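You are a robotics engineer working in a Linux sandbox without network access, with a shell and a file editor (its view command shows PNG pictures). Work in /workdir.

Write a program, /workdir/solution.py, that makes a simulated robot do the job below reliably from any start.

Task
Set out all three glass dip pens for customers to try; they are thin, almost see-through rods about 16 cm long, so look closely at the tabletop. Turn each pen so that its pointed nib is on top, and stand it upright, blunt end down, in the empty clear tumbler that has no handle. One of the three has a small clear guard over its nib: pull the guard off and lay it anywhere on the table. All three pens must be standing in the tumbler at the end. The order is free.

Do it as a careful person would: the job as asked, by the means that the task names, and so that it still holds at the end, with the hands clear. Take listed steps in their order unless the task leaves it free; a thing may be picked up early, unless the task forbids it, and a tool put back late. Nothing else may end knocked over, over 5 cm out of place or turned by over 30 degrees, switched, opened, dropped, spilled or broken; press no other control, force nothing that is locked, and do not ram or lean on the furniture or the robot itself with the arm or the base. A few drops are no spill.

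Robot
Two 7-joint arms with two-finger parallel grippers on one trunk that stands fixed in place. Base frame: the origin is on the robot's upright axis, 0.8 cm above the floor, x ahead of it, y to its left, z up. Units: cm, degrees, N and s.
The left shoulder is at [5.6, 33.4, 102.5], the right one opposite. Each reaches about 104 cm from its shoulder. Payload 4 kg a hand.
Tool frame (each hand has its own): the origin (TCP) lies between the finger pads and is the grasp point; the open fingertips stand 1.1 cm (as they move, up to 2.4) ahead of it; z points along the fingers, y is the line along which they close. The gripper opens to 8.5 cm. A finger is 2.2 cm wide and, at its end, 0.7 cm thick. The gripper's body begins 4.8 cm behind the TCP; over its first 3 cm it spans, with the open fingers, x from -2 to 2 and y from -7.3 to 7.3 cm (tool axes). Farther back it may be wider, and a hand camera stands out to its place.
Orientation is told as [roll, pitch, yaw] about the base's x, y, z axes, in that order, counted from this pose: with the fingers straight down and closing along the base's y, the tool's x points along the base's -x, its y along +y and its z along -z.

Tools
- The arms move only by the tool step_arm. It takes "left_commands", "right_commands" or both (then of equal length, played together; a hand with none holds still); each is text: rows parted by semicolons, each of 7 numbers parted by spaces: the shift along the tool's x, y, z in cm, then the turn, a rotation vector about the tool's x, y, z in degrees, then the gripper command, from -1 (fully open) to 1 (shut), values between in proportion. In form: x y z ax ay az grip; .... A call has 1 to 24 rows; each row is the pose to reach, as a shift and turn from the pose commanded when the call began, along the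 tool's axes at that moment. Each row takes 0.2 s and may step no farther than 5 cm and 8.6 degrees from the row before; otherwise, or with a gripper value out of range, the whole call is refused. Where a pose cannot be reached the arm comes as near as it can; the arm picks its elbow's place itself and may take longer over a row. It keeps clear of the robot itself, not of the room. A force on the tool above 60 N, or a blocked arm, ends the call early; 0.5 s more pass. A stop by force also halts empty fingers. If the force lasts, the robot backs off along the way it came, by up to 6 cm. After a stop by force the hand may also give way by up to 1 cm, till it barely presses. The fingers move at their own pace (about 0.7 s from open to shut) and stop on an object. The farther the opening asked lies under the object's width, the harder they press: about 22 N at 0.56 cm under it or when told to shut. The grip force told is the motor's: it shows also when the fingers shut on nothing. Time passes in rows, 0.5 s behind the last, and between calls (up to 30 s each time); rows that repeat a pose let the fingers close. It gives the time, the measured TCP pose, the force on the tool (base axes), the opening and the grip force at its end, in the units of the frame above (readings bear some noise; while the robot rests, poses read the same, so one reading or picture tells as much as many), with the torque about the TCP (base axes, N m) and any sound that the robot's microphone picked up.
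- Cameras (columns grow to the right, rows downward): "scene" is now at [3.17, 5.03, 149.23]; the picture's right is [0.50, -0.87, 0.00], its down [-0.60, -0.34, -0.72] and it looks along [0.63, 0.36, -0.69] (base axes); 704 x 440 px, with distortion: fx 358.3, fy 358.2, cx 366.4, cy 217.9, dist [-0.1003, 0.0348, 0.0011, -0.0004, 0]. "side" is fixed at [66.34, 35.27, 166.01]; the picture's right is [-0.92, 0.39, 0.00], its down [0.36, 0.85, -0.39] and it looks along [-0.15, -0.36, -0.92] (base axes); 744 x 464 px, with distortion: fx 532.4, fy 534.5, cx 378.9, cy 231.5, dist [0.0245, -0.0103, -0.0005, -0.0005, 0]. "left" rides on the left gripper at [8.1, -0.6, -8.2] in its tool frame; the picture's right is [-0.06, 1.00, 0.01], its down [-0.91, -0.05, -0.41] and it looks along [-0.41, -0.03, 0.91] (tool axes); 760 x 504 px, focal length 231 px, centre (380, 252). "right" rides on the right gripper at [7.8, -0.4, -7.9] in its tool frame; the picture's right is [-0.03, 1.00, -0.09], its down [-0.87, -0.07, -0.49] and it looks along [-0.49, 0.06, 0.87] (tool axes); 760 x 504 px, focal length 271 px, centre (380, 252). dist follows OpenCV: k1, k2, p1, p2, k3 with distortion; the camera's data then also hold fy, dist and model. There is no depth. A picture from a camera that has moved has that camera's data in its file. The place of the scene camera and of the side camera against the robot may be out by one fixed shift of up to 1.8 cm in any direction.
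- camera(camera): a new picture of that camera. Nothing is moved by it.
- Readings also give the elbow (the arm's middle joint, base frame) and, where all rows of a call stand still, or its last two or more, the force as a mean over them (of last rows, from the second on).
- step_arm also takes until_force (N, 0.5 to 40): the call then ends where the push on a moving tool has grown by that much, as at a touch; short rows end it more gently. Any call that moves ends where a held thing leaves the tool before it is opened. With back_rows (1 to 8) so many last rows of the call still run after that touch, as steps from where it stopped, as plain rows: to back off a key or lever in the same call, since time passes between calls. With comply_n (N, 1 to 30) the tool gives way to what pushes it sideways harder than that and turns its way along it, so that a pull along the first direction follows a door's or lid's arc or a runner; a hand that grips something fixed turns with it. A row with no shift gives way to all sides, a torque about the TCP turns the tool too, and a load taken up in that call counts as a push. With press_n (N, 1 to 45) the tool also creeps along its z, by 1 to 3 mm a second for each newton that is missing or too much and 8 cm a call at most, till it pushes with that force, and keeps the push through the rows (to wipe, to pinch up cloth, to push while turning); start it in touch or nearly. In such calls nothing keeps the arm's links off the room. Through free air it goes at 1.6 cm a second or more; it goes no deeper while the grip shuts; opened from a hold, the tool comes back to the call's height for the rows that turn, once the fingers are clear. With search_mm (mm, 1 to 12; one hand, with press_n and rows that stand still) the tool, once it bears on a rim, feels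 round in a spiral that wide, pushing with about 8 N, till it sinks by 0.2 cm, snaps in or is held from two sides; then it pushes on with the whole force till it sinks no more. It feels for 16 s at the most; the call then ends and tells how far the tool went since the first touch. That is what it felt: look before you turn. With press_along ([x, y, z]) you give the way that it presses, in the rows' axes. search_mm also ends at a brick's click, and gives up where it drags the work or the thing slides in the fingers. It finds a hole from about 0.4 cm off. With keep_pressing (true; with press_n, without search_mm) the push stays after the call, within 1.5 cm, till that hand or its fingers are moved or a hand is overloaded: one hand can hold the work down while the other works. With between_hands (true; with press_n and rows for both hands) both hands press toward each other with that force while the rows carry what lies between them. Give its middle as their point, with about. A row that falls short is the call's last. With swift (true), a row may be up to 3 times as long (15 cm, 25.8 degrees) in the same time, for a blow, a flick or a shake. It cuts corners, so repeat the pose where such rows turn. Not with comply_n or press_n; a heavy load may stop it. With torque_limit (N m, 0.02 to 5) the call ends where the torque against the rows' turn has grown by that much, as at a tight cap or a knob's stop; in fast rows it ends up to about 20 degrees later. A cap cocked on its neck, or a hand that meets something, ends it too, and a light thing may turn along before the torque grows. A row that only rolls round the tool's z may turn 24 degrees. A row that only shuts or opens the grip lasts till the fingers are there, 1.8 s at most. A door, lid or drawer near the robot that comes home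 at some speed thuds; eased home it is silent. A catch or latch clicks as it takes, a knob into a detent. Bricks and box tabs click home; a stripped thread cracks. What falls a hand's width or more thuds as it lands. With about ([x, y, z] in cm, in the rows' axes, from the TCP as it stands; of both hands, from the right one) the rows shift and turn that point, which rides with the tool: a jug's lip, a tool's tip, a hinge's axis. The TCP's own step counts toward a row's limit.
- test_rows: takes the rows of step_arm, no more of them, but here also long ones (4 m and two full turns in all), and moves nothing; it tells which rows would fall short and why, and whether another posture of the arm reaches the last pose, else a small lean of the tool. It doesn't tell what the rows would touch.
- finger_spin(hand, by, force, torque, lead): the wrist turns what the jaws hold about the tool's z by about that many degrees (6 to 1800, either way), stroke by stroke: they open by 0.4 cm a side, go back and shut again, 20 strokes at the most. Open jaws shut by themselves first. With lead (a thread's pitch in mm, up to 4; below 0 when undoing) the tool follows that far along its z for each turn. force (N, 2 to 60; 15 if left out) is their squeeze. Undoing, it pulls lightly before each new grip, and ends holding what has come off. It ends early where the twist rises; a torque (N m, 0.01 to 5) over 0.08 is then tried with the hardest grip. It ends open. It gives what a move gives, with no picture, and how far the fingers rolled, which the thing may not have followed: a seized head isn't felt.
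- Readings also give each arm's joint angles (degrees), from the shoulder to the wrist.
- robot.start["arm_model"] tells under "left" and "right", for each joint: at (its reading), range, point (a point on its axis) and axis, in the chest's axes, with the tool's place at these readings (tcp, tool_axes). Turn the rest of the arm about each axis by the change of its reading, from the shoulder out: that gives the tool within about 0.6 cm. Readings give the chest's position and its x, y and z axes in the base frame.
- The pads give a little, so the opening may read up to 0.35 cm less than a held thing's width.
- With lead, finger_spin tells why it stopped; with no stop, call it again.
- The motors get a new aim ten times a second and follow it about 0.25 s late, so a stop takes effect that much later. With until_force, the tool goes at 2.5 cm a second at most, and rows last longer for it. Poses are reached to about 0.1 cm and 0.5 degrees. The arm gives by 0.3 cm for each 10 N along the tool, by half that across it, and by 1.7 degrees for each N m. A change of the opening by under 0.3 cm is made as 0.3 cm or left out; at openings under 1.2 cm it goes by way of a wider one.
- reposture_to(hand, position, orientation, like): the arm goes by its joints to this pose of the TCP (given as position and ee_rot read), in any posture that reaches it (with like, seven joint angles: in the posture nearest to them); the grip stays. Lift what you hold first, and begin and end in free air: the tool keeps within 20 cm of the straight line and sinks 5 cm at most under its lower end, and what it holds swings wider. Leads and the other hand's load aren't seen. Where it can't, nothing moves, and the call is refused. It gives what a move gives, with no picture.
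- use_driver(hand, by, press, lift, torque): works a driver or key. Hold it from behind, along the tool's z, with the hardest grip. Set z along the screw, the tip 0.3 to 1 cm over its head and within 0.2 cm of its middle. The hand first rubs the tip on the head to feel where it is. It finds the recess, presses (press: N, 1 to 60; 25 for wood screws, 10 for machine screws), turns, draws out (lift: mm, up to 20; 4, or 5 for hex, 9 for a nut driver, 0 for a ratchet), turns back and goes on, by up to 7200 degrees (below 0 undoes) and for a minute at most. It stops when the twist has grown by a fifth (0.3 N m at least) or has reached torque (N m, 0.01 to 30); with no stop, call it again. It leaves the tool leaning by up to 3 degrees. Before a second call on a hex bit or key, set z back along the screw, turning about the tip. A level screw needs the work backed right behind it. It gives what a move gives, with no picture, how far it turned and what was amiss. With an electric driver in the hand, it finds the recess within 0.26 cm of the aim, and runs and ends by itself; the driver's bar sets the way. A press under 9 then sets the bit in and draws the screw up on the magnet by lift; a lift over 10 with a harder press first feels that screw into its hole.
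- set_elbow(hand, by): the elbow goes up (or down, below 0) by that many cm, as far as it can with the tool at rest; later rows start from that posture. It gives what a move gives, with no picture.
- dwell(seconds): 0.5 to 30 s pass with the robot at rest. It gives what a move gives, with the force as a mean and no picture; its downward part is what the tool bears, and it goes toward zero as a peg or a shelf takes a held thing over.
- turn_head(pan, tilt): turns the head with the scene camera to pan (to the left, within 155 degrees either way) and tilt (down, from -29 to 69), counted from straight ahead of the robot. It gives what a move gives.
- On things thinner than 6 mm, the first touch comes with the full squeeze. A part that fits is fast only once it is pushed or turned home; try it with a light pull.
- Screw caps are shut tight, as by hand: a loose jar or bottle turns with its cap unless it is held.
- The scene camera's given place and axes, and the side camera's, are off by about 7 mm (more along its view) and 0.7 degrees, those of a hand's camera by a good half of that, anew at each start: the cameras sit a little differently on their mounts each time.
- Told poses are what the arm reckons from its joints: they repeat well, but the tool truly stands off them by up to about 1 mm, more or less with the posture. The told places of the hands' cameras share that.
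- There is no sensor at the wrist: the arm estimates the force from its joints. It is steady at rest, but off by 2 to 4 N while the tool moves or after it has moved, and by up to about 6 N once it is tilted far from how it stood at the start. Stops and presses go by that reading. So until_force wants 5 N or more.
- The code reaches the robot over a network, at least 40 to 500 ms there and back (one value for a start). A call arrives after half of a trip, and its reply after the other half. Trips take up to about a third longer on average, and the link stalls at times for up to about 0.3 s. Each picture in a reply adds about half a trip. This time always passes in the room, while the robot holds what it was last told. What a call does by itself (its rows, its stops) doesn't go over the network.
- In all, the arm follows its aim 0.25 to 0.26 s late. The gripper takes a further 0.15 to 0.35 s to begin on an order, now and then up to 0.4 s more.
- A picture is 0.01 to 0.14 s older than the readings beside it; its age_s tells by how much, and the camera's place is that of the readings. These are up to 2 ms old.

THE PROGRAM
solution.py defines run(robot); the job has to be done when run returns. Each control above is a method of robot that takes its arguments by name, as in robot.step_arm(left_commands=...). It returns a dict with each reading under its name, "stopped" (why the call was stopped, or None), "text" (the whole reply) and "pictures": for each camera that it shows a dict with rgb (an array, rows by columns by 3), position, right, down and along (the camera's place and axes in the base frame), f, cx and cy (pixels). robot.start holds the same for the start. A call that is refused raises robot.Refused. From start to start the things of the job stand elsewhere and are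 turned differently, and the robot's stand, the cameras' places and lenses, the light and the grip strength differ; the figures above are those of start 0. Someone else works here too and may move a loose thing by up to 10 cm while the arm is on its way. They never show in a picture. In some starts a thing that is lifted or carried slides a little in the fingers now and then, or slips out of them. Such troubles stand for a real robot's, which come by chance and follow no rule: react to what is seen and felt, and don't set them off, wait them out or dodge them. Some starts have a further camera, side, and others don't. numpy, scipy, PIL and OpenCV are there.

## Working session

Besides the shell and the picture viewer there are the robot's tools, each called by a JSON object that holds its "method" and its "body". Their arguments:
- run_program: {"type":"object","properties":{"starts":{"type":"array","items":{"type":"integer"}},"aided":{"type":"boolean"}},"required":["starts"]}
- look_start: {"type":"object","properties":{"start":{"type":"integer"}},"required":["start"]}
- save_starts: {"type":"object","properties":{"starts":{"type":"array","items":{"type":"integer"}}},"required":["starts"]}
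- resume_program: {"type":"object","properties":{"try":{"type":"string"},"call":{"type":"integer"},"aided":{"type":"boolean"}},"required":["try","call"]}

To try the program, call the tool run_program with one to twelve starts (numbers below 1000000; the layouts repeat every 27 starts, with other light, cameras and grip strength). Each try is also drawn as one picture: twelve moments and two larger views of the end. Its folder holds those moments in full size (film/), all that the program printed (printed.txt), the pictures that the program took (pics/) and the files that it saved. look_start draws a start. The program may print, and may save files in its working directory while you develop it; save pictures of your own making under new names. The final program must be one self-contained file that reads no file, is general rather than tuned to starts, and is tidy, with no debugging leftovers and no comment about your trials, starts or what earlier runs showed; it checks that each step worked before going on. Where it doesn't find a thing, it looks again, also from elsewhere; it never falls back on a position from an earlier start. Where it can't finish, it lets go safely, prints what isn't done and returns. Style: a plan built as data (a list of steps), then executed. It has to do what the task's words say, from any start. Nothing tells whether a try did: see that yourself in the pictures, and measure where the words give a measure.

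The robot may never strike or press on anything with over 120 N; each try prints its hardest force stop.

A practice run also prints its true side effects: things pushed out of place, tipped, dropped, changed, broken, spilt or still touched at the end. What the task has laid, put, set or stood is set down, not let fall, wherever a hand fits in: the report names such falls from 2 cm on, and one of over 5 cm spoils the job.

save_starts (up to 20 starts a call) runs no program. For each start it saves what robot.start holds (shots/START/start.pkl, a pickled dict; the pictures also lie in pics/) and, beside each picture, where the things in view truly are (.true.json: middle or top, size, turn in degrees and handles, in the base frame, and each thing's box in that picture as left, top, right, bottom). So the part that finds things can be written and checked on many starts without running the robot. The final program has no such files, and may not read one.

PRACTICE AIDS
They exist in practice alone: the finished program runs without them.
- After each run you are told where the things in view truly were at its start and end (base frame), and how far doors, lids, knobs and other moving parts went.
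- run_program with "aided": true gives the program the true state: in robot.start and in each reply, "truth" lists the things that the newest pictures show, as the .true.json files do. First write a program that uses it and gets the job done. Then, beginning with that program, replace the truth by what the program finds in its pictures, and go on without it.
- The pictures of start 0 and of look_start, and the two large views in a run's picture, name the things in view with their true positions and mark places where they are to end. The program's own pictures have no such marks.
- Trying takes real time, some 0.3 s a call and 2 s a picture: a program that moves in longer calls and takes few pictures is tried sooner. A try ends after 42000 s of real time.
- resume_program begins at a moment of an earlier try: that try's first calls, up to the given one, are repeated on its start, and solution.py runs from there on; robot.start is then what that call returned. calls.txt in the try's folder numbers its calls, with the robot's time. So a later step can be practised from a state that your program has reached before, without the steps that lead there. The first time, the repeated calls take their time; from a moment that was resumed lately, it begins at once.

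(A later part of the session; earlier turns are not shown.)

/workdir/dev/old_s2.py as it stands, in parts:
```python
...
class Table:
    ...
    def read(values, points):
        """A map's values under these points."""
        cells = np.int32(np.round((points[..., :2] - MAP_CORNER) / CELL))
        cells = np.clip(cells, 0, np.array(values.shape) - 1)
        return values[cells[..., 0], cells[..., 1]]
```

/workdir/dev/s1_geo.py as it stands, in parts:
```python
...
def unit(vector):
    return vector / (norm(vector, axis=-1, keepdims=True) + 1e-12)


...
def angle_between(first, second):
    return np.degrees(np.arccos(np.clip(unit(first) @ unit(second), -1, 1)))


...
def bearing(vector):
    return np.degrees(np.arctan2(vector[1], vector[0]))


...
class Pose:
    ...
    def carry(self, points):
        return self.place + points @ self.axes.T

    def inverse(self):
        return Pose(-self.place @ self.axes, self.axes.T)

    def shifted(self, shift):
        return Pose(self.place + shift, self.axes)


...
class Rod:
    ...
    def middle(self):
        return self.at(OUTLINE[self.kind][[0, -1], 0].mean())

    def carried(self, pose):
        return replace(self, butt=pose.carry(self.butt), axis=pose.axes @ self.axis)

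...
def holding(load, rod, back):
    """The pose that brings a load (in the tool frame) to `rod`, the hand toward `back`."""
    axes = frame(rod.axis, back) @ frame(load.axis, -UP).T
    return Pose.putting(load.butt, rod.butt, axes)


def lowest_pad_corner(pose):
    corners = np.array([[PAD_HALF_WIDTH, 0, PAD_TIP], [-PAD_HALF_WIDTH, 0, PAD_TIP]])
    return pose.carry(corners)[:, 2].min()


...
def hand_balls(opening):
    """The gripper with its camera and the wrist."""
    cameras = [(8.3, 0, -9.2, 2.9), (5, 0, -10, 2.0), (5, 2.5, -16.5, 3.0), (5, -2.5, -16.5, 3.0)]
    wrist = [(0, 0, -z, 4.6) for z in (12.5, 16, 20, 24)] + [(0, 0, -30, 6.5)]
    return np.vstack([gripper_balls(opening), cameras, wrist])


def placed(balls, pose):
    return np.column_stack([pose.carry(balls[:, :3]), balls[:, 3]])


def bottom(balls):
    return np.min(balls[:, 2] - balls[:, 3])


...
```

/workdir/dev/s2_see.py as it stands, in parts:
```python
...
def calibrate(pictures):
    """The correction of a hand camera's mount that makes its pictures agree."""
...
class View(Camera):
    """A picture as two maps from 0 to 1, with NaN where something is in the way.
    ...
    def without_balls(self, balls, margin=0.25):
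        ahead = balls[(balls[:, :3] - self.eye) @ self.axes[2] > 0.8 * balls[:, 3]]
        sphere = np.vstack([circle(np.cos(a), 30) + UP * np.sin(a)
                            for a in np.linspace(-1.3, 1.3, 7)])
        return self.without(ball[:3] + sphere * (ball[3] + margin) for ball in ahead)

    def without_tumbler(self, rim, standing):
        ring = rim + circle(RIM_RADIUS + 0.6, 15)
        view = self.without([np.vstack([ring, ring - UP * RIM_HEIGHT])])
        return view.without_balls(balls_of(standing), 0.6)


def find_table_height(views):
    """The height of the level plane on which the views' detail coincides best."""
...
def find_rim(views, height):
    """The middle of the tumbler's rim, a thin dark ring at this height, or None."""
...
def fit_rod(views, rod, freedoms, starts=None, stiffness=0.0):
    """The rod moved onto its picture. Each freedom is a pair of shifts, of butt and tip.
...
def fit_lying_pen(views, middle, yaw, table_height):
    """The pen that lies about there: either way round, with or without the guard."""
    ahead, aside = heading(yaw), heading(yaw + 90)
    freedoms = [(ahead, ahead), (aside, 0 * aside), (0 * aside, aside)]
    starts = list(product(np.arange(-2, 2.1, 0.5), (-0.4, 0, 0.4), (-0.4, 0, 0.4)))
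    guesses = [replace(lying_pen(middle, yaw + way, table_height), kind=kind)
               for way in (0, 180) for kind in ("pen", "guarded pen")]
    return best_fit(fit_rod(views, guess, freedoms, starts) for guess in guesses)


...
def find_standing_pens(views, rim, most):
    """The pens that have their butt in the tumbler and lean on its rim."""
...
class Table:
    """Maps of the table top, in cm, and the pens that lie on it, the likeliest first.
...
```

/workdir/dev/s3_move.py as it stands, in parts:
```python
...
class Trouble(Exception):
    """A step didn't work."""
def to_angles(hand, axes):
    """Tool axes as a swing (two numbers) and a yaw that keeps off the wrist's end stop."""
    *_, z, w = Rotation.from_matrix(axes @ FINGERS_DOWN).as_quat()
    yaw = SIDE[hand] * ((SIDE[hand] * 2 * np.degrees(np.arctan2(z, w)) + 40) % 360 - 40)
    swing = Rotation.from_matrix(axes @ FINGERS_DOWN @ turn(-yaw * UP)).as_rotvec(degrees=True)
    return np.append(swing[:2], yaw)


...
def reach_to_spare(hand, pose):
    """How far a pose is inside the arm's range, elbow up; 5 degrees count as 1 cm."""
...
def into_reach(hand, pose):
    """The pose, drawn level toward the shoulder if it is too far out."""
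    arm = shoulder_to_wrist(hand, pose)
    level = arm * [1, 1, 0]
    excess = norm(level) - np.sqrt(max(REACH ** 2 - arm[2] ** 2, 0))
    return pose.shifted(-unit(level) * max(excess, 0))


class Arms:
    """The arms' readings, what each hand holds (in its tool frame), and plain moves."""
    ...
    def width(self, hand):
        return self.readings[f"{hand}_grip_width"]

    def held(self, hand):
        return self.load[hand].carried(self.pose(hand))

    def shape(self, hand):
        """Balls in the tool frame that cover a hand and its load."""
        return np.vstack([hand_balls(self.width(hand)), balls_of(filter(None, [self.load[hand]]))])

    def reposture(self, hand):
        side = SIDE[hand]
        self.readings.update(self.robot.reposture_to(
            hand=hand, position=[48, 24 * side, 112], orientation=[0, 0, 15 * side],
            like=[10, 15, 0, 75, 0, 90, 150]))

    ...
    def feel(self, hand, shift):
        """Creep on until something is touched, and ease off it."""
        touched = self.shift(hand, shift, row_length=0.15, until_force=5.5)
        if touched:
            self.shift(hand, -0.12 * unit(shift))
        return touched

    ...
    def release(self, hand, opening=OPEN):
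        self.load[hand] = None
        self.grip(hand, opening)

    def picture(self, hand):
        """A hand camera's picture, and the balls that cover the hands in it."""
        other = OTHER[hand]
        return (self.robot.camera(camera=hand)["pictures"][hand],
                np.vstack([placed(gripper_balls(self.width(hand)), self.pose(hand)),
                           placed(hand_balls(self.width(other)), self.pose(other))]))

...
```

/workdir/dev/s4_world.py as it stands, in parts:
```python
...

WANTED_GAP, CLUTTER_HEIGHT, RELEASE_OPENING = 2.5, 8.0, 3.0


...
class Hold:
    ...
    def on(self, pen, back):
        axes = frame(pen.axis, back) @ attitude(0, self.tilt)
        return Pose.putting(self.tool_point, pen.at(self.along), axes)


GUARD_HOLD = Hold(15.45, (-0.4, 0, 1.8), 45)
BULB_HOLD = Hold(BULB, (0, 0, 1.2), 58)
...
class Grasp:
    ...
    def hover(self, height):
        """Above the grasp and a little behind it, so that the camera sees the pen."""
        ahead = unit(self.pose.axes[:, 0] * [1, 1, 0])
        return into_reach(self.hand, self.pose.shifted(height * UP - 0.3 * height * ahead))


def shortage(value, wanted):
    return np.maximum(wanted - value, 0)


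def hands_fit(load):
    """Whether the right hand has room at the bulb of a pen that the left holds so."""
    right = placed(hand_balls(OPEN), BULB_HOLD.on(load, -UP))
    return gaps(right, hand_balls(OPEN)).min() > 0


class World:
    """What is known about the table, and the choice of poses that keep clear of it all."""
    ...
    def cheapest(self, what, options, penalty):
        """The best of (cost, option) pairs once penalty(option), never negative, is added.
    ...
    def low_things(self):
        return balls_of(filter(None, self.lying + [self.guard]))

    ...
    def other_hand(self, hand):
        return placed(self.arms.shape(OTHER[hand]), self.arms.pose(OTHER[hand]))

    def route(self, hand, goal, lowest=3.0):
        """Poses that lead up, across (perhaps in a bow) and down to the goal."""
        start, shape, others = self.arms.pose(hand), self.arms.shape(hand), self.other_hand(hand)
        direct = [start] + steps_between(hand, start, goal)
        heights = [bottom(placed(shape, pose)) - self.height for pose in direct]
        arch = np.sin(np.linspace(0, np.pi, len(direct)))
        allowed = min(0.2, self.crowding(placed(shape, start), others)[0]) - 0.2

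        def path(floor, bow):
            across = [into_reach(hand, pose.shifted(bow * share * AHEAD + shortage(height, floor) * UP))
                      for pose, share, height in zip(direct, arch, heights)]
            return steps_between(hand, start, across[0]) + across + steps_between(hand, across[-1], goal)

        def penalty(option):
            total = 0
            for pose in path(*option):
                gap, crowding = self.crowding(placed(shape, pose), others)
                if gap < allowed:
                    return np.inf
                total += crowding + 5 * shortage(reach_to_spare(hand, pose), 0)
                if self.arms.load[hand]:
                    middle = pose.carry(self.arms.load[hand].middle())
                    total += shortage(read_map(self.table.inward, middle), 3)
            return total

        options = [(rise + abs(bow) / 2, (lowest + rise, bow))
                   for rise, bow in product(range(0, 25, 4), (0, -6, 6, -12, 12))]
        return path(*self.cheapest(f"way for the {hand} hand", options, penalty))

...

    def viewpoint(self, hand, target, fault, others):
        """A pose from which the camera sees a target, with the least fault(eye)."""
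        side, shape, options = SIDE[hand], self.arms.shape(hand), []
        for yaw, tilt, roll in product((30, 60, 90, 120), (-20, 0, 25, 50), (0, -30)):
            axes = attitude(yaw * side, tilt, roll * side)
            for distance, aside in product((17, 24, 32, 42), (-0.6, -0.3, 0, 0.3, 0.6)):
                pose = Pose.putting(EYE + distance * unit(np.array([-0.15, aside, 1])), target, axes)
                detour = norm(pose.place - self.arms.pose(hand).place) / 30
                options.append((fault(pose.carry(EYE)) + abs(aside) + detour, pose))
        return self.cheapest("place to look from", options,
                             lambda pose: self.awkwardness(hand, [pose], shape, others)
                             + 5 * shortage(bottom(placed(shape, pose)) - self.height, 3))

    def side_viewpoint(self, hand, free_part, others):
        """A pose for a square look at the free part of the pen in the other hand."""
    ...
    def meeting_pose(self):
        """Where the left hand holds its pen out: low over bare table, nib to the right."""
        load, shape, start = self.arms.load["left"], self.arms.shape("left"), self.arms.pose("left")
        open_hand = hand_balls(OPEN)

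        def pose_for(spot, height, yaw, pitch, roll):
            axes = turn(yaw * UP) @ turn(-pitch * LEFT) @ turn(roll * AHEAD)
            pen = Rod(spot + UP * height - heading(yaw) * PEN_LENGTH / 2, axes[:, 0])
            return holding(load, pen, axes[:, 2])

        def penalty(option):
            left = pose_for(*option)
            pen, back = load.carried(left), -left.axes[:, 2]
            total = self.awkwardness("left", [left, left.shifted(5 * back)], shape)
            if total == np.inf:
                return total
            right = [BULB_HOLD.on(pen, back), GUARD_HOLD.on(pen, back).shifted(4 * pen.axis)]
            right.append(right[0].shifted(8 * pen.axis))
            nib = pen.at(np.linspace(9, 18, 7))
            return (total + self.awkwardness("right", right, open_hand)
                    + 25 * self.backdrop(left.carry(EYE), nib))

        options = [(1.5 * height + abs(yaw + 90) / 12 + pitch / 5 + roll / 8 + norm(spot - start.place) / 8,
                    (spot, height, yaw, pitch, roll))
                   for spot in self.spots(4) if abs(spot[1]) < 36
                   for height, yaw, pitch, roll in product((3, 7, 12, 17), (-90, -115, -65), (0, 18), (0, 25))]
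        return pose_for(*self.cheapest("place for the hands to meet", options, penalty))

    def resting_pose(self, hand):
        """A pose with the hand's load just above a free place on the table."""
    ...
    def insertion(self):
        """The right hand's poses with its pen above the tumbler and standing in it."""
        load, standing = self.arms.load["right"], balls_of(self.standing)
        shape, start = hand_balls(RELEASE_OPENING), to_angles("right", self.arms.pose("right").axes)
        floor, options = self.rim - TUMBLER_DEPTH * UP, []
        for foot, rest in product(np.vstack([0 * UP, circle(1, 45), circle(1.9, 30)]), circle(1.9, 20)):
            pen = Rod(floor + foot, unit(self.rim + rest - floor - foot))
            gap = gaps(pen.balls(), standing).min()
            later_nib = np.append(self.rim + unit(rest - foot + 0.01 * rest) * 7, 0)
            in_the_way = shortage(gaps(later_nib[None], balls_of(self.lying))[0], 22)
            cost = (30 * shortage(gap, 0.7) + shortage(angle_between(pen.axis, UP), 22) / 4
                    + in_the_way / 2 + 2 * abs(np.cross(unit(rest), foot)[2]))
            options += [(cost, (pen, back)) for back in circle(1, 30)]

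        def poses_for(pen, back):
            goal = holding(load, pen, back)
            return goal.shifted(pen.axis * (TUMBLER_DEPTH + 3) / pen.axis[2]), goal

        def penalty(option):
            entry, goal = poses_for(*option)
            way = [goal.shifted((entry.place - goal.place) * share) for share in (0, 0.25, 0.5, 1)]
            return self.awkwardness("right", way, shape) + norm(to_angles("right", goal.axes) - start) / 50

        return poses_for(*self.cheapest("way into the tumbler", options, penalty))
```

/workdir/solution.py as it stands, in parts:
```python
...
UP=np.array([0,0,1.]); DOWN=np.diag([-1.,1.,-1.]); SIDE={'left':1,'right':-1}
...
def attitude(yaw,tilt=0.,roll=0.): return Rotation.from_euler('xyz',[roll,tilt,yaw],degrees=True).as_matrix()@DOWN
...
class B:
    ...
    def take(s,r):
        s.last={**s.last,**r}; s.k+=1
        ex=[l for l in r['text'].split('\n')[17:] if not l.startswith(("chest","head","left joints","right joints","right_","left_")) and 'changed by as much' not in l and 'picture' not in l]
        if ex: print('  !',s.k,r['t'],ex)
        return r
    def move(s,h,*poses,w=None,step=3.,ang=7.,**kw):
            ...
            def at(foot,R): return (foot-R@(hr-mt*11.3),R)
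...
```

```bash
cd /workdir/dev && python - <<'EOF'
s=open('s4_world.py').read()
s=s.replace('''    def route(self, hand, goal, lowest=3.0):
        """Poses that lead up, across (perhaps in a bow) and down to the goal."""''','''    def route(self, hand, goal, lowest, graze=np.inf):
        """Poses that lead up, across (perhaps in a bow) and down to the goal.

        `lowest` is the least height on the way across, `graze` the penalty for a touch.
        """''')
s=s.replace('''                if gap < allowed:
                    return np.inf
                total += crowding + 5 * shortage(reach_to_spare(hand, pose), 0)
''','''                total += crowding + 5 * shortage(reach_to_spare(hand, pose), 0)
                if gap < allowed:
                    total += graze
''')
s=s.replace("def viewpoint(self, hand, target, fault, others):","def viewpoint(self, hand, target, fault, others, lowest=3.0):")
s=s.replace("+ 5 * shortage(bottom(placed(shape, pose)) - self.height, 3))","+ 20 * shortage(bottom(placed(shape, pose)) - self.height, lowest))")
s=s.replace("- start) / 50","- start) / 30")
s=s.replace('''            goal = holding(load, pen, back)
            return goal.shifted(pen.axis * (TUMBLER_DEPTH + 3) / pen.axis[2]), goal

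        def penalty(option):
            entry, goal = poses_for(*option)
            way = [goal.shifted((entry.place - goal.place) * share) for share in (0, 0.25, 0.5, 1)]
''','''XX
        def penalty(option):
            pen, back = option
            goal = holding(load, pen, back)
            way = [goal.shifted(pen.axis * ENTRY * share) for share in (0, 0.25, 0.5, 1)]
''').replace("        def poses_for(pen, back):\nXX\n","").replace('''return poses_for(*self.cheapest("way into the tumbler", options, penalty))''','''return self.cheapest("way into the tumbler", options, penalty)''')
s=s.replace('"""The right hand\'s poses with its pen above the tumbler and standing in it."""','"""How the right hand\'s pen is to stand in the tumbler, and the side for the hand."""')
s=s.replace("WANTED_GAP, CLUTTER_HEIGHT, RELEASE_OPENING = 2.5, 8.0, 3.0","WANTED_GAP, CLUTTER_HEIGHT, RELEASE_OPENING = 2.5, 8.0, 3.0\nENTRY = TUMBLER_DEPTH + 3.5  # how far a pen is pushed along itself into the tumbler")
open('s4_world.py','w').write(s)
EOF
cat > s5_job.py <<'EOF'
# ---------------------------------------------------------------- the steps

# For the left hand, as place, yaw and tilt; the right hand's poses are their mirror images.
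SURVEY = [((58, 28, 112), 10, 0), ((64, 12, 105), 10, -5), ((65, 22, 103), 50, 15),
          ((68, 24, 103), 90, 25), ((66, 36, 103), 90, 45)]
PARK = ((52, 36, 108), 70, 15)
ABOVE_NIBS = 19.5
GUARD_WIDTH, BULB_WIDTH = 0.68, 0.6


def mirrored(hand, place, yaw, tilt):
    return Pose(np.multiply(place, [1.0, SIDE[hand], 1.0]), attitude(yaw * SIDE[hand], tilt))


class Job:
    """The steps of the job. Each checks its result and raises Trouble if it is amiss."""

    def __init__(self, robot):
        self.arms = Arms(robot)
        self.world = World(self.arms)
        self.most_in_tumbler = 0
        self.guard_is_off = False

    def travel(self, hand, goal, lowest=2.0, graze=np.inf):
        self.arms.move(hand, *self.world.route(hand, goal, lowest, graze))

    def park(self, hand):
        if self.arms.opening[hand] == SHUT:
            self.arms.release(hand)
        self.travel(hand, mirrored(hand, *PARK), lowest=10, graze=1000)

    def survey(self):
        """Find the table, the tumbler and the pens; after trouble, from other places."""
        arms, world, views = self.arms, self.world, []
        for hand in SIDE:
            arms.reposture(hand)
            arms.opening[hand] = OPEN
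        for hand in SIDE:
            shots = []
            for station in SURVEY:
                offset = min(world.variety, 4) * world.random.uniform([-1, -1, 0], 1)
                arms.move(hand, into_reach(hand, mirrored(hand, *station).shifted(offset)))
                shots.append(arms.picture(hand))
            arms.move(hand, mirrored(hand, *PARK))
            if hand not in arms.mount:
                arms.mount[hand] = calibrate([picture for picture, _ in shots])
            views += [View(picture, arms.mount[hand]).without_balls(hands) for picture, hands in shots]
        world.height = find_table_height(views)
        self.locate_tumbler(views)
        world.standing = find_standing_pens(views, world.rim, self.most_in_tumbler)
        views = [view.without_tumbler(world.rim, world.standing) for view in views]
        world.table = Table(views, world.height, world.rim)
        world.lying = world.table.pens[:PEN_COUNT - len(world.standing)]

    def locate_tumbler(self, views):
        """Update the tumbler's place, and tell how far off the old one was."""
        world = self.world
        rim = find_rim(views, world.height + RIM_HEIGHT)
        if rim is None:
            raise Trouble("the tumbler is not in sight")
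        shift = 0 * rim if world.rim is None else rim - world.rim
        world.rim = rim
        world.standing = [replace(pen, butt=pen.butt + shift) for pen in world.standing]
        return shift

    def view_tumbler(self, hand, offset):
        """A view from about this far off the rim."""
        world = self.world
        pose = world.viewpoint(hand, world.rim, lambda eye: norm(eye - world.rim - offset),
                               world.other_hand(hand), ABOVE_NIBS)
        self.travel(hand, pose, ABOVE_NIBS)
        return self.arms.view(hand)

    def inspect_tumbler(self, hand):
        views = [self.view_tumbler(hand, offset) for offset in ((-2, 11, 24), (-13, 0, 23), (-2, -11, 24))]
        self.locate_tumbler(views)
        views = [view.without_balls(self.world.low_things(), 0.5) for view in views]
        self.world.standing = find_standing_pens(views, self.world.rim, self.most_in_tumbler)

    def watch_tumbler(self, hand):
        """See with an idle hand that nobody has moved the tumbler, or else find it again."""
        view = self.view_tumbler(hand, (-12, 20 * SIDE[hand], 27))
        rim = find_rim([view], self.world.height + RIM_HEIGHT)
        if rim is None or norm(rim - self.world.rim) > 1.2:
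            self.inspect_tumbler(hand)
            self.park(hand)

    def look_closely(self, pen, views):
        """The lying pen as closer views show it, if the last one shows it still in place."""
        seen = fit_lying_pen(views, pen.at(PEN_LENGTH / 2), bearing(pen.axis), self.world.height)
        aside = unit(np.cross(UP, seen.axis))
        last = fit_rod(views[-1:], seen, [(seen.axis, seen.axis), (aside, aside)], stiffness=0.5)
        if last.match < GOOD_PEN or norm(last.middle() - pen.middle()) > 2:
            raise Trouble("a pen is no longer where it was")
        return last

    def pick_up(self, pen):
        arms, world, views = self.arms, self.world, []
        world.lying.remove(pen)
        grasp = world.grasp(pen, SIDE)
        hand = grasp.hand
        for height in (10, 4):
            self.watch_tumbler(OTHER[hand])
            self.travel(hand, world.grasp(pen, [hand]).hover(height), lowest=height - 1)
            view = arms.view(hand).without_tumbler(world.rim, world.standing)
            views.append(view.without_balls(world.low_things(), 0.4))
            pen = self.look_closely(pen, views)
        grasp = world.grasp(pen, [hand])
        arms.opening[hand] = grasp.opening
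        self.travel(hand, grasp.pose.shifted(1.3 * UP))
        touched = arms.feel(hand, -2.3 * UP)
        rise = lowest_pad_corner(arms.pose(hand)) - world.height
        if not touched or abs(rise) > 0.7:
            raise Trouble("the fingers didn't meet the table where it was seen")
        world.height += rise
        arms.take(hand, replace(pen, butt=pen.butt + rise * UP))
        arms.shift(hand, 2.5 * UP, row_length=1)

    def hold_out(self):
        if not self.arms.load["left"] or not hands_fit(self.arms.load["left"]):
            raise Trouble("the pen has to be laid where the left hand can take it well")
        self.watch_tumbler("right")
        self.travel("left", self.world.meeting_pose())
        self.watch_tumbler("right")

    def views_of_held_pen(self, holder, free_part, keep_clear):
        helper = OTHER[holder]
        self.travel(helper, self.world.side_viewpoint(helper, free_part, keep_clear), lowest=4)
        return [self.arms.view(helper), self.arms.view(holder)]

    def update_load(self, hand, views, odds):
        """Fit the held pen to the views; `odds` adds evidence to each kind that it may be."""
        arms, world = self.arms, self.world
        views = [view.without_tumbler(world.rim, world.standing).without_balls(world.low_things())
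                 for view in views]
        fits = [fit_held_pen(views, replace(arms.held(hand), kind=kind), arms.pose(hand)) for kind in odds]
        pen = max(fits, key=lambda fit: fit.evidence + odds[fit.kind])
        if pen.match < GOOD_PEN:
            raise Trouble(f"the pen in the {hand} hand can't be made out")
        arms.load[hand] = pen.carried(arms.pose(hand).inverse())

    def examine_nib(self):
        """See how the pen sits in the left hand, and whether it has the guard."""
        odds = {"pen": 0.0}
        if not self.guard_is_off:
            likely = self.has_guarded_pen() or not self.world.lying
            odds["guarded pen"] = 0.2 if likely else -0.6
        views = self.views_of_held_pen("left", (10, GUARD_END + 1), self.world.other_hand("right"))
        self.update_load("left", views, odds)
        if not hands_fit(self.arms.load["left"]) or not -0.2 < self.arms.held("left").axis[2] < 0.5:
            raise Trouble("the pen has slid too far in the left hand")

    def has_guarded_pen(self):
        return self.arms.load["left"].kind == "guarded pen"

    def has_guard(self):
        return self.arms.load["right"] is not None

    def take_from_left(self, hold, kind, least_width):
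        """Come in over the nib and shut. Tells whether the right hand has such a width."""
        arms = self.arms
        pen = arms.held("left")
        pose = hold.on(pen, -arms.pose("left").axes[:, 2])
        before = pose.shifted((GUARD_END + 3 - hold.along) * pen.axis)
        arms.opening["right"] = OPEN
        self.travel("right", before)
        arms.move("right", pose, row_length=1)
        arms.take("right", replace(pen, kind=kind))
        if arms.width("right") >= least_width:
            return True
        arms.release("right")
        arms.move("right", before, row_length=1)
        return False

    def pull_guard(self):
        arms = self.arms
        if self.take_from_left(GUARD_HOLD, "guard", GUARD_WIDTH):
            shaft_width, pull = arms.width("left"), 3.4 * arms.held("left").axis
            arms.shift("right", pull, row_length=0.5)
            if arms.width("left") < shaft_width - 0.12:  # the shaft tapers toward the butt
                arms.shift("right", -pull, row_length=0.5, until_force=15)
                arms.release("right")
                raise Trouble("the pen came along with its guard")
            self.guard_is_off = True
        arms.load["left"] = replace(arms.load["left"], kind="pen")

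    def set_down(self, hand):
        """Lay what a hand holds on a free place of the table."""
        arms, world = self.arms, self.world
        pose = world.resting_pose(hand)
        self.travel(hand, pose, graze=1000)
        if not arms.feel(hand, (world.height - 1 - lowest_pad_corner(pose)) * UP):
            raise Trouble(f"the {hand} hand didn't meet the table")
        if arms.load[hand].kind == "guard":
            world.guard = arms.held(hand)
        arms.release(hand, 2.0)
        arms.shift(hand, 2 * UP - 3 * pose.axes[:, 2], row_length=1)

    def hand_over(self):
        arms = self.arms
        if not self.take_from_left(BULB_HOLD, "pen", BULB_WIDTH):
            raise Trouble("the right hand missed the pen's bulb")
        arms.release("left")
        arms.shift("left", -5 * arms.pose("left").axes[:, 2] - arms.held("right").axis, row_length=1.5)

    def line_up(self):
        """Bring the pen over the tumbler, seeing both afresh. Gives the pose to push it to."""
        arms, world = self.arms, self.world
        for _ in range(4):
            self.park("left")
            pen, back = world.insertion()
            planned = holding(arms.load["right"], pen, back)
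            self.travel("right", planned.shifted(ENTRY * pen.axis), lowest=RIM_HEIGHT + 2)
            swept = np.vstack([world.other_hand("left"), placed(arms.shape("right"), planned)])
            views = self.views_of_held_pen("right", (-1, 8), swept)
            pen = replace(pen, butt=pen.butt + self.locate_tumbler(views))
            self.update_load("right", views, {"pen": 0.0})
            goal = holding(arms.load["right"], pen, back)
            if norm(goal.carry(EYE) - planned.carry(EYE)) < 2:
                return goal, pen
        raise Trouble("pen and tumbler didn't stay lined up")

    def stand_pen(self):
        arms = self.arms
        self.most_in_tumbler = min(PEN_COUNT, self.most_in_tumbler + 1)
        goal, pen = self.line_up()
        entry = goal.shifted(ENTRY * pen.axis)
        arms.move("right", entry)
        blocked = arms.move("right", goal.shifted(1.2 * pen.axis), row_length=0.5, until_force=6.5)
        if blocked or not arms.feel("right", -2.2 * pen.axis):
            arms.move("right", entry, row_length=1)
            raise Trouble("the pen didn't meet the tumbler's floor")
        arms.release("right", RELEASE_OPENING)
        arms.move("right", entry, row_length=1)

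    def count_pens(self, wanted):
        """See that so many pens stand in the tumbler."""
        self.inspect_tumbler("right")
        if len(self.world.standing) < wanted:
            raise Trouble(f"{len(self.world.standing)} pens are seen in the tumbler, not {wanted}")


# ---------------------------------------------------------------- the plan

ATTEMPTS = 12


@dataclass
class Step:
    title: str
    action: callable
    arguments: tuple = ()
    only_if: callable = None


def plan_free_hands(job):
    """Empty hands make way first; then the others lay down what they hold."""
    plan = []
    for hand in sorted(("right", "left"), key=lambda hand: job.arms.load[hand] is not None):
        if job.arms.load[hand]:
            plan.append(Step(f"empty the {hand} hand", job.set_down, (hand,)))
        plan.append(Step(f"clear the {hand} hand", job.park, (hand,)))
    return plan if job.world.table else []


def plan_survey(job):
    return plan_free_hands(job) + [Step("look over the table", job.survey)]


def plan_pens(job):
    """The guarded pen comes first, then the others from the tumbler outward."""
    world, plan = job.world, []
    pens = sorted(world.lying, key=lambda pen: (pen.kind == "pen", norm(pen.middle() - world.rim)))
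    for count, pen in enumerate(pens, len(world.standing) + 1):
        plan += [Step("pick up a pen", job.pick_up, (pen,)),
                 Step("hold it out", job.hold_out),
                 Step("examine its nib", job.examine_nib),
                 Step("pull off the guard", job.pull_guard, only_if=job.has_guarded_pen),
                 Step("lay down the guard", job.lay_guard, only_if=job.has_guard),
                 Step("hand the pen over", job.hand_over),
                 Step("stand it in the tumbler", job.stand_pen),
                 Step("clear the left hand", job.park, ("left",))]
        if count < PEN_COUNT:
            plan.append(Step("see that it stands", job.count_pens, (count,)))
    return plan + [Step("see that all pens stand", job.count_pens, (PEN_COUNT,)),
                   Step("clear the right hand", job.park, ("right",))]


def execute(plan, robot):
    """Carry out the steps up to the first that fails. Tells whether all of them worked."""
    for step in plan:
        try:
            if step.only_if is None or step.only_if():
                step.action(*step.arguments)
        except (Trouble, robot.Refused) as trouble:
            print(f"Could not {step.title}: {trouble}.")
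            return False
    return True


def run(robot):
    job = Job(robot)
    for attempt in range(ATTEMPTS):
        job.world.variety = min(attempt, 6)
        if execute(plan_survey(job), robot) and execute(plan_pens(job), robot):
            print("All three pens stand in the tumbler.")
            break
    else:
        any(execute(plan_free_hands(job), robot) for _ in range(3))
        print(f"Not done: only {len(job.world.standing)} of the three pens are seen in the tumbler.")
    if job.world.guard is None:
        print("Not done: the guard", "fell from the hand." if job.guard_is_off else "wasn't pulled off.")
EOF
python - <<'EOF'
s=open('s5_job.py').read()
s=s.replace('''    def hand_over(self):''','''    def lay_guard(self):
        self.set_down("right")
        self.examine_nib()

    def hand_over(self):''')
open('s5_job.py','w').write(s)
s=open('s4_world.py').read()
s=s.replace('''        open_hand = hand_balls(OPEN)
''','''        open_hand, waiting_hand = hand_balls(OPEN), self.other_hand("left")
''').replace('left.shifted(5 * back)], shape)','left.shifted(5 * back)], shape, waiting_hand)')
open('s4_world.py','w').write(s)
EOF
cat > tail.py <<'EOF'


# ======== development tail (not part of the final program)
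import pickle, time, traceback
np.set_printoptions(suppress=True,linewidth=200,precision=2,legacy='1.25')
OUT=[]; LOG=[]; ST={'truth':None,'k':0,'step':''}
def note(*a): OUT.append('%d %s '%(ST['k'],ST.get('t',0))+' '.join(str(round(x,2)) if isinstance(x,float) else str(x) for x in a))
class Spy:
    def __init__(s,r): s.r=r; s.start=r.start; s.Refused=r.Refused
    def __getattr__(s,n):
        def f(**k):
            r=getattr(s.r,n)(**k); ST['k']+=1; ST['t']=r.get('t',ST.get('t'))
            ex=[l for l in r['text'].split('\n') if any(w in l for w in('heard','out of reach','short by','left the','leaves'))]
            if ex: note('  !',[l[:200] for l in ex])
            if n=='camera':
                ST['truth']=r.get('truth'); A=ST['job'].arms
                LOG.append(dict(cam=k['camera'],tag=ST['step'],k=ST['k'],pic=r['pictures'][k['camera']],truth=r.get('truth'),read={a:v for a,v in A.readings.items() if a not in('pictures','truth','arm_model')},
                    load={h:l and l.__dict__ for h,l in A.load.items()},rim=ST['job'].world.rim,height=ST['job'].world.height,standing=[p.__dict__ for p in ST['job'].world.standing]))
            return r
        return f
def terr(p):
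    L=[t for t in ST['truth'] or [] if t['name']=='glass pen']
    if not L: return ''
    t=min(L,key=lambda t:norm(t['centre']-p.at(7.9))); return 'ERR %s tilt %d/%d'%(p.at(7.9)-t['centre'],round(angle_between(p.axis,UP)),t['tilt'])
def wrap(cls,name,after):
    f=getattr(cls,name)
    def g(s,*a,**k):
        before=dict(ST['job'].arms.load) if 'job' in ST else None
        r=f(s,*a,**k); after(s,r,before,*a); return r
    setattr(cls,name,g)
wrap(Job,'__init__',lambda s,r,b,*a:ST.update(job=s))
wrap(Job,'survey',lambda s,r,b:note('survey',s.world.height,[(p.middle(),p.kind[0],round(p.match,2)) for p in s.world.table.pens],len(s.world.standing)))
wrap(Job,'locate_tumbler',lambda s,r,b,v:note('  rim',s.world.rim,r,[s.world.rim-[*t['centre'][:2],t['foot_top_z'][0]+8.4] for t in ST['truth'] or [] if t['name']=='rinse glass']))
wrap(Job,'inspect_tumbler',lambda s,r,b,h:note('  standing',['az%.0f l%.0f m%.2f %s'%(bearing(p.axis),angle_between(p.axis,UP),p.match,terr(p)) for p in s.world.standing]))
wrap(Job,'look_closely',lambda s,r,b,p,v:note('  close',r.kind,r.match,r.middle()-p.middle(),terr(r)))
wrap(Job,'update_load',lambda s,r,b,h,v,o:note('  held',h,s.arms.load[h].kind,s.arms.load[h].match,'dbutt',s.arms.load[h].butt-b[h].butt,'dnib',s.arms.load[h].at(15.5)-b[h].at(15.5),terr(s.arms.held(h))))
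wrap(Arms,'take',lambda s,r,b,h,rod:note('  take',h,s.width(h),s.readings['left_ft_force'],s.readings['right_ft_force']))
wrap(Arms,'feel',lambda s,r,b,h,d:note('  feel',h,r,'pad',lowest_pad_corner(s.pose(h))-ST['job'].world.height,s.load[h] and 'butt %.2f'%(s.held(h).butt[2]-ST['job'].world.height)))
wrap(World,'insertion',lambda s,r,b:note('  ins az%.0f l%.0f'%(bearing(r[0].axis),angle_between(r[0].axis,UP)),'foot',(r[0].butt-s.rim)[:2],'back',round(bearing(r[1]))))
wrap(World,'meeting_pose',lambda s,r,b:note('  meet',r.place-UP*s.height,to_angles('left',r.axes)))
_fh=fit_held_pen
def fit_held_pen(v,p,q):
    r=_fh(v,p,q); note('    fit',r.kind,r.evidence); return r
_ex=execute
def execute(plan,robot):
    for st in plan:
        ST['step']=st.title
        if st.only_if is None or st.only_if(): note(st.title); FAULT(st,robot)
        if not _ex([st],robot): note('TROUBLE'); return False
    return True
def FAULT(st,robot): pass
import builtins
def print(*a): note('PRINT',*a); builtins.print(ST['k'],' '.join(a)[:170])
_run=run
def run(robot):
    t=time.process_time()
    try: _run(Spy(robot))
    finally:
        note('cpu',time.process_time()-t); open('out.txt','w').write('\n'.join(OUT)+'\n'); pickle.dump(LOG,open('log.pkl','wb'))
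EOF
cat > build.sh <<'EOF'
#!/bin/bash
cd /workdir/dev; cat s[0-9]_*.py "$@" > ../solution.py; python -m py_compile ../solution.py && wc -l ../solution.py
EOF
chmod +x build.sh; ./build.sh tail.py; df -h /workdir | tail -1
```

```text
1330 ../solution.py
/dev/vda        252G  3.2G   79G   4% /
```

{"method": "run_program", "body": {"starts": [1,3,13], "aided": true}}

```text
start 1: the program ran to its end; ended at 313 s after 175 calls; force stops 0; side effects: none; picture: runs/014_start1/film.png
truly, at the start (base frame, cm): glass pen middle [69.2, 11.1, 81.1], turned 173.0 degrees; rinse glass middle [73.7, -35.2, 84.9], turned 50.0 degrees; glass pen middle [65.2, 11.6, 81.1], turned 173.0 degrees; glass pen middle [73.2, 10.7, 81.1], turned 173.0 degrees; nib guard middle [68.3, 3.9, 81.3], turned 173.0 degrees
truly, at the end (base frame, cm): glass pen middle [74.0, -37.3, 88.3], turned -162.0 degrees; rinse glass middle [73.7, -35.2, 84.9], turned 50.0 degrees; glass pen middle [73.2, -33.2, 88.3], turned -154.0 degrees; glass pen middle [75.7, -34.8, 88.3], turned -74.0 degrees; pen box middle [82.3, 30.2, 82.4], turned -97.0 degrees; pen box middle [83.0, 34.7, 82.4], turned -97.0 degrees; pen box lid middle [82.3, 30.2, 81.7], turned -97.0 degrees; pen box lid middle [83.0, 34.7, 81.7], turned -97.0 degrees; pen box middle [83.8, 39.1, 82.4], turned -97.0 degrees; pen box lid middle [83.8, 39.1, 81.7], turned -97.0 degrees; pen box middle [83.8, 43.9, 82.4], turned -97.0 degrees; nib guard middle [70.1, -9.4, 81.2], turned -180.0 degrees; pen box lid middle [83.8, 43.9, 81.7], turned -97.0 degrees; price card middle [72.4, 64.9, 83.6], turned -93.0 degrees; maple letter set middle [80.9, 56.6, 82.7], turned -98.0 degrees; pen box middle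 [84.9, 48.9, 82.4], turned -101.0 degrees
truly, parts that move: ink pad lid turns from 0 (shut) to 120 (open) degrees: -0 at the start, -0 to -0 on the way, -0 at the end; parcel scale tare button slides from 0 (shut) to 2 (open) mm: -0 at the start, -0 to -0 on the way, -0 at the end; top stock unit drawer slides from 0 (shut) to 515 (open) mm: 0 at the start, 0 to 0 on the way, 0 at the end; second stock unit drawer slides from 0 (shut) to 515 (open) mm: 0 at the start, 0 to 0 on the way, 0 at the end; print key slides from 0 (shut) to 3 (open) mm: -0 at the start, -0 to -0 on the way, -0 at the end; printer power switch slides from 0 (shut) to 10 (open) mm: 0 at the start, 0 to 0 on the way, 0 at the end; bath start key slides from 0 (shut) to 3 (open) mm: -0 at the start, -0 to -0 on the way, -0 at the end
175 All three pens stand in the tumbler.

start 3: the program ran to its end; ended at 441 s after 250 calls; force stops 0; side effects: none; picture: runs/014_start3/film.png
truly, at the start (base frame, cm): glass pen middle [67.0, 23.7, 80.3], turned -177.0 degrees; rinse glass middle [66.7, 7.1, 84.1], turned -156.0 degrees; glass pen middle [63.1, 23.5, 80.3], turned -177.0 degrees; glass pen middle [71.0, 24.0, 80.3], turned -177.0 degrees
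truly, at the end (base frame, cm): glass pen middle [67.4, 5.2, 87.5], turned -169.0 degrees; rinse glass middle [66.7, 7.1, 84.1], turned -156.0 degrees; glass pen middle [64.7, 6.4, 87.5], turned -78.0 degrees; glass pen middle [77.6, -22.8, 80.3], turned 150.0 degrees; pen box middle [76.6, 44.8, 81.6], turned -87.0 degrees; pen box lid middle [76.6, 44.8, 80.9], turned -87.0 degrees; pen box middle [76.5, 49.3, 81.6], turned -87.0 degrees; pen box lid middle [76.5, 49.3, 80.9], turned -87.0 degrees; pen box middle [76.6, 53.8, 81.6], turned -87.0 degrees; pen box lid middle [76.6, 53.8, 80.9], turned -87.0 degrees; pen box middle [75.8, 58.5, 81.6], turned -87.0 degrees; pen box lid middle [75.8, 58.5, 80.9], turned -87.0 degrees; nib guard middle [74.0, -9.7, 80.4], turned 180.0 degrees
truly, parts that move: ink pad lid turns from 0 (shut) to 120 (open) degrees: -0 at the start, -0 to -0 on the way, -0 at the end; parcel scale tare button slides from 0 (shut) to 2 (open) mm: -0 at the start, -0 to -0 on the way, -0 at the end; top stock unit drawer slides from 0 (shut) to 515 (open) mm: 0 at the start, 0 to 0 on the way, 0 at the end; second stock unit drawer slides from 0 (shut) to 515 (open) mm: 0 at the start, 0 to 0 on the way, 0 at the end; bath timer dial turns from 0 (shut) to 180 (open) degrees: 0 at the start, 0 to 0 on the way, 0 at the end; bath start key slides from 0 (shut) to 3 (open) mm: -0 at the start, -0 to -0 on the way, -0 at the end; cupboard door turns from 0 (shut) to 108 (open) degrees: 0 at the start, 0 to 0 on the way, 0 at the end
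145 Could not examine its nib: the pen has slid too far in the left hand.
211 Could not stand it in the tumbler: the pen didn't meet the tumbler's floor.
250 All three pens stand in the tumbler.

start 13: the program ran to its end; ended at 779 s after 353 calls; force stops 0; side effects: none; picture: runs/014_start13/film.png
truly, at the start (base frame, cm): glass pen middle [64.4, 11.9, 81.0], turned 179.0 degrees; rinse glass middle [62.1, -2.4, 84.8], turned -176.0 degrees; glass pen middle [60.4, 11.9, 81.0], turned 179.0 degrees; glass pen middle [68.4, 11.8, 81.0], turned 179.0 degrees; nib guard middle [64.3, 4.6, 81.2], turned 179.0 degrees
truly, at the end (base frame, cm): glass pen middle [61.7, -4.4, 88.1], turned -168.0 degrees; rinse glass middle [62.1, -2.4, 84.8], turned -176.0 degrees; glass pen middle [61.0, -4.2, 88.2], turned -162.0 degrees; glass pen middle [64.2, -2.5, 88.2], turned -88.0 degrees; pen box middle [75.9, 36.6, 82.3], turned -91.0 degrees; pen box middle [75.7, 31.1, 82.3], turned -90.0 degrees; pen box middle [76.2, 41.1, 82.3], turned -91.0 degrees; pen box lid middle [75.9, 36.6, 81.6], turned -91.0 degrees; pen box lid middle [75.7, 31.1, 81.6], turned -90.0 degrees; pen box lid middle [76.2, 41.1, 81.6], turned -91.0 degrees; pen box middle [75.8, 45.9, 82.3], turned -91.0 degrees; pen box lid middle [75.8, 45.9, 81.6], turned -91.0 degrees; pen box middle [76.3, 51.0, 82.3], turned -95.0 degrees; maple letter set middle [71.7, 58.3, 82.7], turned -92.0 degrees; pen box lid middle [76.3, 51.0, 81.6], turned -95.0 degrees; maple letter set middle [72.0, 58.2, 82.3], turned -92.0 degrees
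truly, parts that move: ink pad lid turns from 0 (shut) to 120 (open) degrees: -0 at the start, -0 to -0 on the way, -0 at the end; parcel scale tare button slides from 0 (shut) to 2 (open) mm: -0 at the start, -0 to -0 on the way, -0 at the end; top stock unit drawer slides from 0 (shut) to 515 (open) mm: 0 at the start, 0 to 0 on the way, 0 at the end; second stock unit drawer slides from 0 (shut) to 515 (open) mm: 0 at the start, 0 to 0 on the way, 0 at the end; bath timer dial turns from 0 (shut) to 180 (open) degrees: 0 at the start, 0 to 0 on the way, 0 at the end; bath start key slides from 0 (shut) to 3 (open) mm: -0 at the start, -0 to -0 on the way, -0 at the end
157 Could not stand it in the tumbler: the left hand fell 9.7 cm short.
217 Could not stand it in the tumbler: the left hand fell 10.9 cm short.
277 Could not stand it in the tumbler: the left hand fell 12.9 cm short.
353 All three pens stand in the tumbler.
```

```bash
cd /workdir && cut -c1-190 runs/014_start3/out.txt; grep -B6 -A0 "PRINT" runs/014_start13/out.txt | cut -c1-250
```

```text
0 0 look over the table
24 34.9   rim [66.54  7.2  88.4 ] [0. 0. 0.] [array([-0.16,  0.1 ,  0.1 ])]
24 34.9 survey 80.0 [(array([62.96, 23.62, 80.43]), 'p', 0.63), (array([70.97, 24.06, 80.43]), 'p', 0.67), (array([67.04, 23.57, 80.44]), 'g', 0.64)] 0
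24 34.9 pick up a pen
28 45.4   close guarded pen 0.8 [-0.02  0.06  0.  ] ERR [0.   0.23 0.13] tilt 88/88
32 48.8   close guarded pen 0.75 [ 0.02 -0.12 -0.  ] ERR [0.03 0.11 0.13] tilt 88/88
35 55.5   feel left True pad -0.06 None
36 56.9   take left 0.53 [-1.8, -1.0, 0.4] [-1.6, -0.3, -1.8]
37 58.4 hold it out
39 59.5   meet [77.04 12.24  5.06] [-23.83 -23.6   84.81]
42 64.1 examine its nib
45 67.3     fit pen 9.57
45 67.3     fit guarded pen 11.73
45 67.3   held left guarded pen 0.58 dbutt [0.32 0.06 0.07] dnib [ 0.17 -0.08  0.41] ERR [-0.02 -0.2  -0.09] tilt 91/91
45 67.3 pull off the guard
48 73.8   take right 0.84 [-0.1, 0.7, 0.4] [-1.3, 0.5, 0.8]
49 76.1   ! ['heard: pop']
49 76.1 lay down the guard
52 82.0   feel right True pad 0.13 butt 1.06
57 88.2     fit pen 8.9
57 88.2   held left pen 0.5 dbutt [-0.13  0.   -0.01] dnib [-0.11  0.   -0.05] ERR [-0.01 -0.09 -0.12] tilt 91/91
57 88.2 hand the pen over
60 96.2   take right 0.99 [-0.4, 1.2, -0.5] [0.2, 0.3, 2.3]
62 99.2 stand it in the tumbler
63 103.0   ins az-80 l15 foot [0. 0.] back 150
67 111.2   rim [66.52  7.16 88.34] [-0.02 -0.04 -0.06] [array([-0.18,  0.06,  0.04])]
67 111.2     fit pen 12.22
67 111.2   held right pen 0.79 dbutt [-0.19  0.03 -0.47] dnib [-0.23 -0.01 -0.45] ERR [ 0.06 -0.2   0.56] tilt 15/15
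71 121.5   feel right True pad 10.74 butt 1.82
73 125.8 clear the left hand
74 128.9 see that it stands
80 135.6   rim [66.46  7.13 88.34] [-0.07 -0.04  0.  ] [array([-0.24,  0.03,  0.04])]
80 135.6   standing ['az-69 l36 m0.67 ERR [-0.06 -0.13  0.01] tilt 36/37']
80 135.6 pick up a pen
84 140.7   close pen 0.82 [ 0.07 -0.15 -0.06] ERR [-0.07 -0.03  0.07] tilt 88/88
88 144.0   close pen 0.8 [ 0.02 -0.06  0.  ] ERR [-0.05 -0.09  0.07] tilt 88/88
91 150.4   feel left True pad -0.02 None
92 151.9   take left 0.53 [-1.9, -0.7, 2.1] [-1.1, 2.0, 0.4]
93 153.4 hold it out
95 154.5   meet [81.04  8.16  5.07] [-23.93 -23.58  84.79]
98 159.6 examine its nib
101 162.4     fit pen 5.55
101 162.4   held left pen 0.42 dbutt [ 0.12 -0.02 -0.04] dnib [0.06 0.03 0.08] ERR [-0.1  -0.14 -0.07] tilt 91/90
101 162.4 hand the pen over
104 170.9   take right 0.99 [0.3, 0.1, 0.8] [0.6, 2.1, -0.1]
106 174.1 stand it in the tumbler
107 178.4   ins az-146 l7 foot [-0.71 -0.71] back 150
111 186.0   rim [66.49  7.14 88.32] [ 0.03  0.02 -0.02] [array([-0.21,  0.04,  0.02])]
111 186.0     fit pen 13.28
111 186.0   held right pen 0.65 dbutt [-0.3   0.24 -0.19] dnib [-0.26 -0.09 -0.21] ERR [ 0.09 -0.11  0.53] tilt 8/8
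115 196.3   feel right True pad 11.12 butt 1.79
117 200.9 clear the left hand
118 204.0 see that it stands
124 210.7   rim [66.44  7.13 88.32] [-0.05 -0.02  0.  ] [array([-0.26,  0.03,  0.02])]
124 210.7   standing ['az-71 l37 m0.65 ERR [-0.12 -0.08 -0.04] tilt 37/37', 'az179 l36 m0.62 ERR [-0.35 -0.08  0.04] tilt 36/36']
124 210.7 pick up a pen
128 216.3   close pen 0.84 [ 0.01  0.06 -0.08] ERR [-0.02  0.12  0.05] tilt 88/88
132 219.5   close pen 0.72 [ 0.03 -0.27  0.  ] ERR [ 0.01 -0.15  0.05] tilt 88/88
135 225.7   feel left True pad -0.01 None
136 227.1   take left 0.53 [-0.3, -0.3, 2.4] [-1.8, 0.8, -0.2]
137 228.6 hold it out
139 229.7   meet [81.03  8.28  5.07] [-23.93 -23.58  84.79]
142 233.8 examine its nib
145 236.6     fit pen 5.9
145 236.6   held left pen 0.43 dbutt [-0.1   0.04  0.16] dnib [ 0.11 -0.06 -0.35] ERR [-0.16 -0.04  0.02] tilt 88/90
145 236.6 PRINT Could not examine its nib: the pen has slid too far in the left hand.
145 236.6 TROUBLE
145 236.6 clear the right hand
146 241.2 empty the left hand
149 247.3   feel left True pad 0.07 butt 0.43
151 250.7 clear the left hand
152 254.4 look over the table
176 288.6   rim [66.54  7.18 88.4 ] [0.11 0.06 0.08] [array([-0.16,  0.08,  0.1 ])]
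176 288.6 survey 80.0 [(array([73.96, 18.14, 80.43]), 'p', 0.79)] 2
176 288.6 pick up a pen
180 301.0   close guarded pen 0.74 [-0.35  0.67  0.01] ERR [-0.54  0.98  0.13] tilt 88/88
184 305.7   close guarded pen 0.63 [-0.09  0.26 -0.  ] ERR [-0.63  1.24  0.13] tilt 88/88
187 312.2   feel left True pad -0.11 None
188 313.7   take left 0.44 [0.0, -0.1, 1.9] [0.0, 1.9, -0.6]
189 315.2 hold it out
191 317.1   meet [81.03  8.22  5.08] [-24.13 -23.56  84.74]
194 320.8 examine its nib
197 325.2     fit pen 8.91
197 325.2   held left pen 0.52 dbutt [ 1.16 -0.06  0.94] dnib [ 1.53  0.08 -0.01] ERR [-0.14 -0.06  0.16] tilt 87/90
197 325.2 hand the pen over
200 333.6   take right 0.99 [-0.4, 0.9, 0.2] [0.6, 1.3, -0.5]
202 336.8 stand it in the tumbler
203 341.1   ins az18 l0 foot [0.95 1.65] back 180
207 348.8   rim [66.56  7.06 88.29] [ 0.02 -0.13 -0.11] [array([-0.14, -0.04, -0.01])]
207 348.8     fit pen 10.15
207 348.8   held right pen 0.56 dbutt [0.79 0.14 0.69] dnib [ 0.16 -0.05  1.1 ] ERR [ 0.03 -0.04 -0.84] tilt 3/4
210 359.2   feel right False pad 11.05 butt 0.34
211 362.5 PRINT Could not stand it in the tumbler: the pen didn't meet the tumbler's floor.
211 362.5 TROUBLE
211 362.5 clear the left hand
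212 365.2 empty the right hand
216 375.6   feel right True pad 0.17 butt 1.33
218 378.7 clear the right hand
219 382.7 look over the table
243 417.8   rim [66.56  7.22 88.3 ] [0.   0.16 0.01] [array([-0.14,  0.12, -0.  ])]
243 417.8 survey 79.9 [(array([ 77.54, -22.79,  80.33]), 'p', 0.66)] 3
243 417.8 see that all pens stand
249 436.6   rim [66.51  7.16 88.3 ] [-0.06 -0.06  0.  ] [array([-0.19,  0.06, -0.  ])]
249 436.6   standing ['az-70 l37 m0.58 ERR [-0.13  0.02 -0.12] tilt 37/37', 'az-180 l35 m0.63 ERR [-0.41  0.09  0.1 ] tilt 35/36', 'az-84 l36 m0.29 ERR [ 0.47  0.41 -0.01] tilt 36/37']
249 436.6 clear the right hand
250 440.8 PRINT All three pens stand in the tumbler.
250 440.8 cpu 29.16
149 309.0   held left pen 0.43 dbutt [ 0.15 -0.   -0.06] dnib [0.04 0.   0.2 ] ERR [ 0.02 -0.42  0.1 ] tilt 91/90
149 309.0 hand the pen over
152 319.3   take right 1.0 [0.4, -0.9, 1.0] [0.5, -2.6, -1.7]
154 323.0 stand it in the tumbler
155 327.5   ins az55 l3 foot [-1.65  0.95] back 150
157 337.8   ! ['left hand out of reach, approached as far as the arm can: row 19 (row 19: the arm would meet the other arm; short by 0.7 cm and 1.0 degrees)']
157 337.8 PRINT Could not stand it in the tumbler: the left hand fell 9.7 cm short.
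--
209 443.7   held left pen 0.55 dbutt [-0.29 -0.09 -0.22] dnib [-0.37  0.14 -0.1 ] ERR [-0.04 -0.13  0.09] tilt 91/90
209 443.7 hand the pen over
212 454.1   take right 1.0 [0.7, 0.7, 1.5] [2.0, -3.1, -2.0]
214 458.0 stand it in the tumbler
215 462.6   ins az55 l3 foot [-1.65  0.95] back 150
217 472.8   ! ['left hand out of reach, approached as far as the arm can: row 19 (row 19: the arm would meet the other arm; short by 1.6 cm and 2.0 degrees)']
217 472.8 PRINT Could not stand it in the tumbler: the left hand fell 10.9 cm short.
--
269 578.6   held left pen 0.58 dbutt [-0.17  0.   -0.13] dnib [-0.23 -0.   -0.  ] ERR [-0.02 -0.25  0.12] tilt 91/90
269 578.6 hand the pen over
272 589.0   take right 1.0 [0.6, -0.1, -0.3] [0.5, -3.6, -2.0]
274 592.7 stand it in the tumbler
275 596.9   ins az-115 l3 foot [-1.65  0.95] back 120
277 606.5   ! ['left hand out of reach, approached as far as the arm can: row 18 (row 18: the arm would meet the other arm; short by 1.3 cm and 2.0 degrees)']
277 606.5 PRINT Could not stand it in the tumbler: the left hand fell 12.9 cm short.
--
343 754.5   feel right True pad 11.21 butt 1.54
345 759.6 clear the left hand
346 763.2 see that all pens stand
352 774.4   rim [62.08 -2.42 89.08] [-0.02  0.09  0.  ] [array([-0.02, -0.02,  0.08])]
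352 774.4   standing ['az15 l38 m0.60 ERR [-0.05 -0.05 -0.06] tilt 38/37', 'az-99 l37 m0.54 ERR [-0.13 -0.06  0.11] tilt 37/37', 'az-107 l38 m0.54 ERR [-0.21  0.08 -0.08] tilt 38/36']
352 774.4 clear the right hand
353 778.7 PRINT All three pens stand in the tumbler.
```

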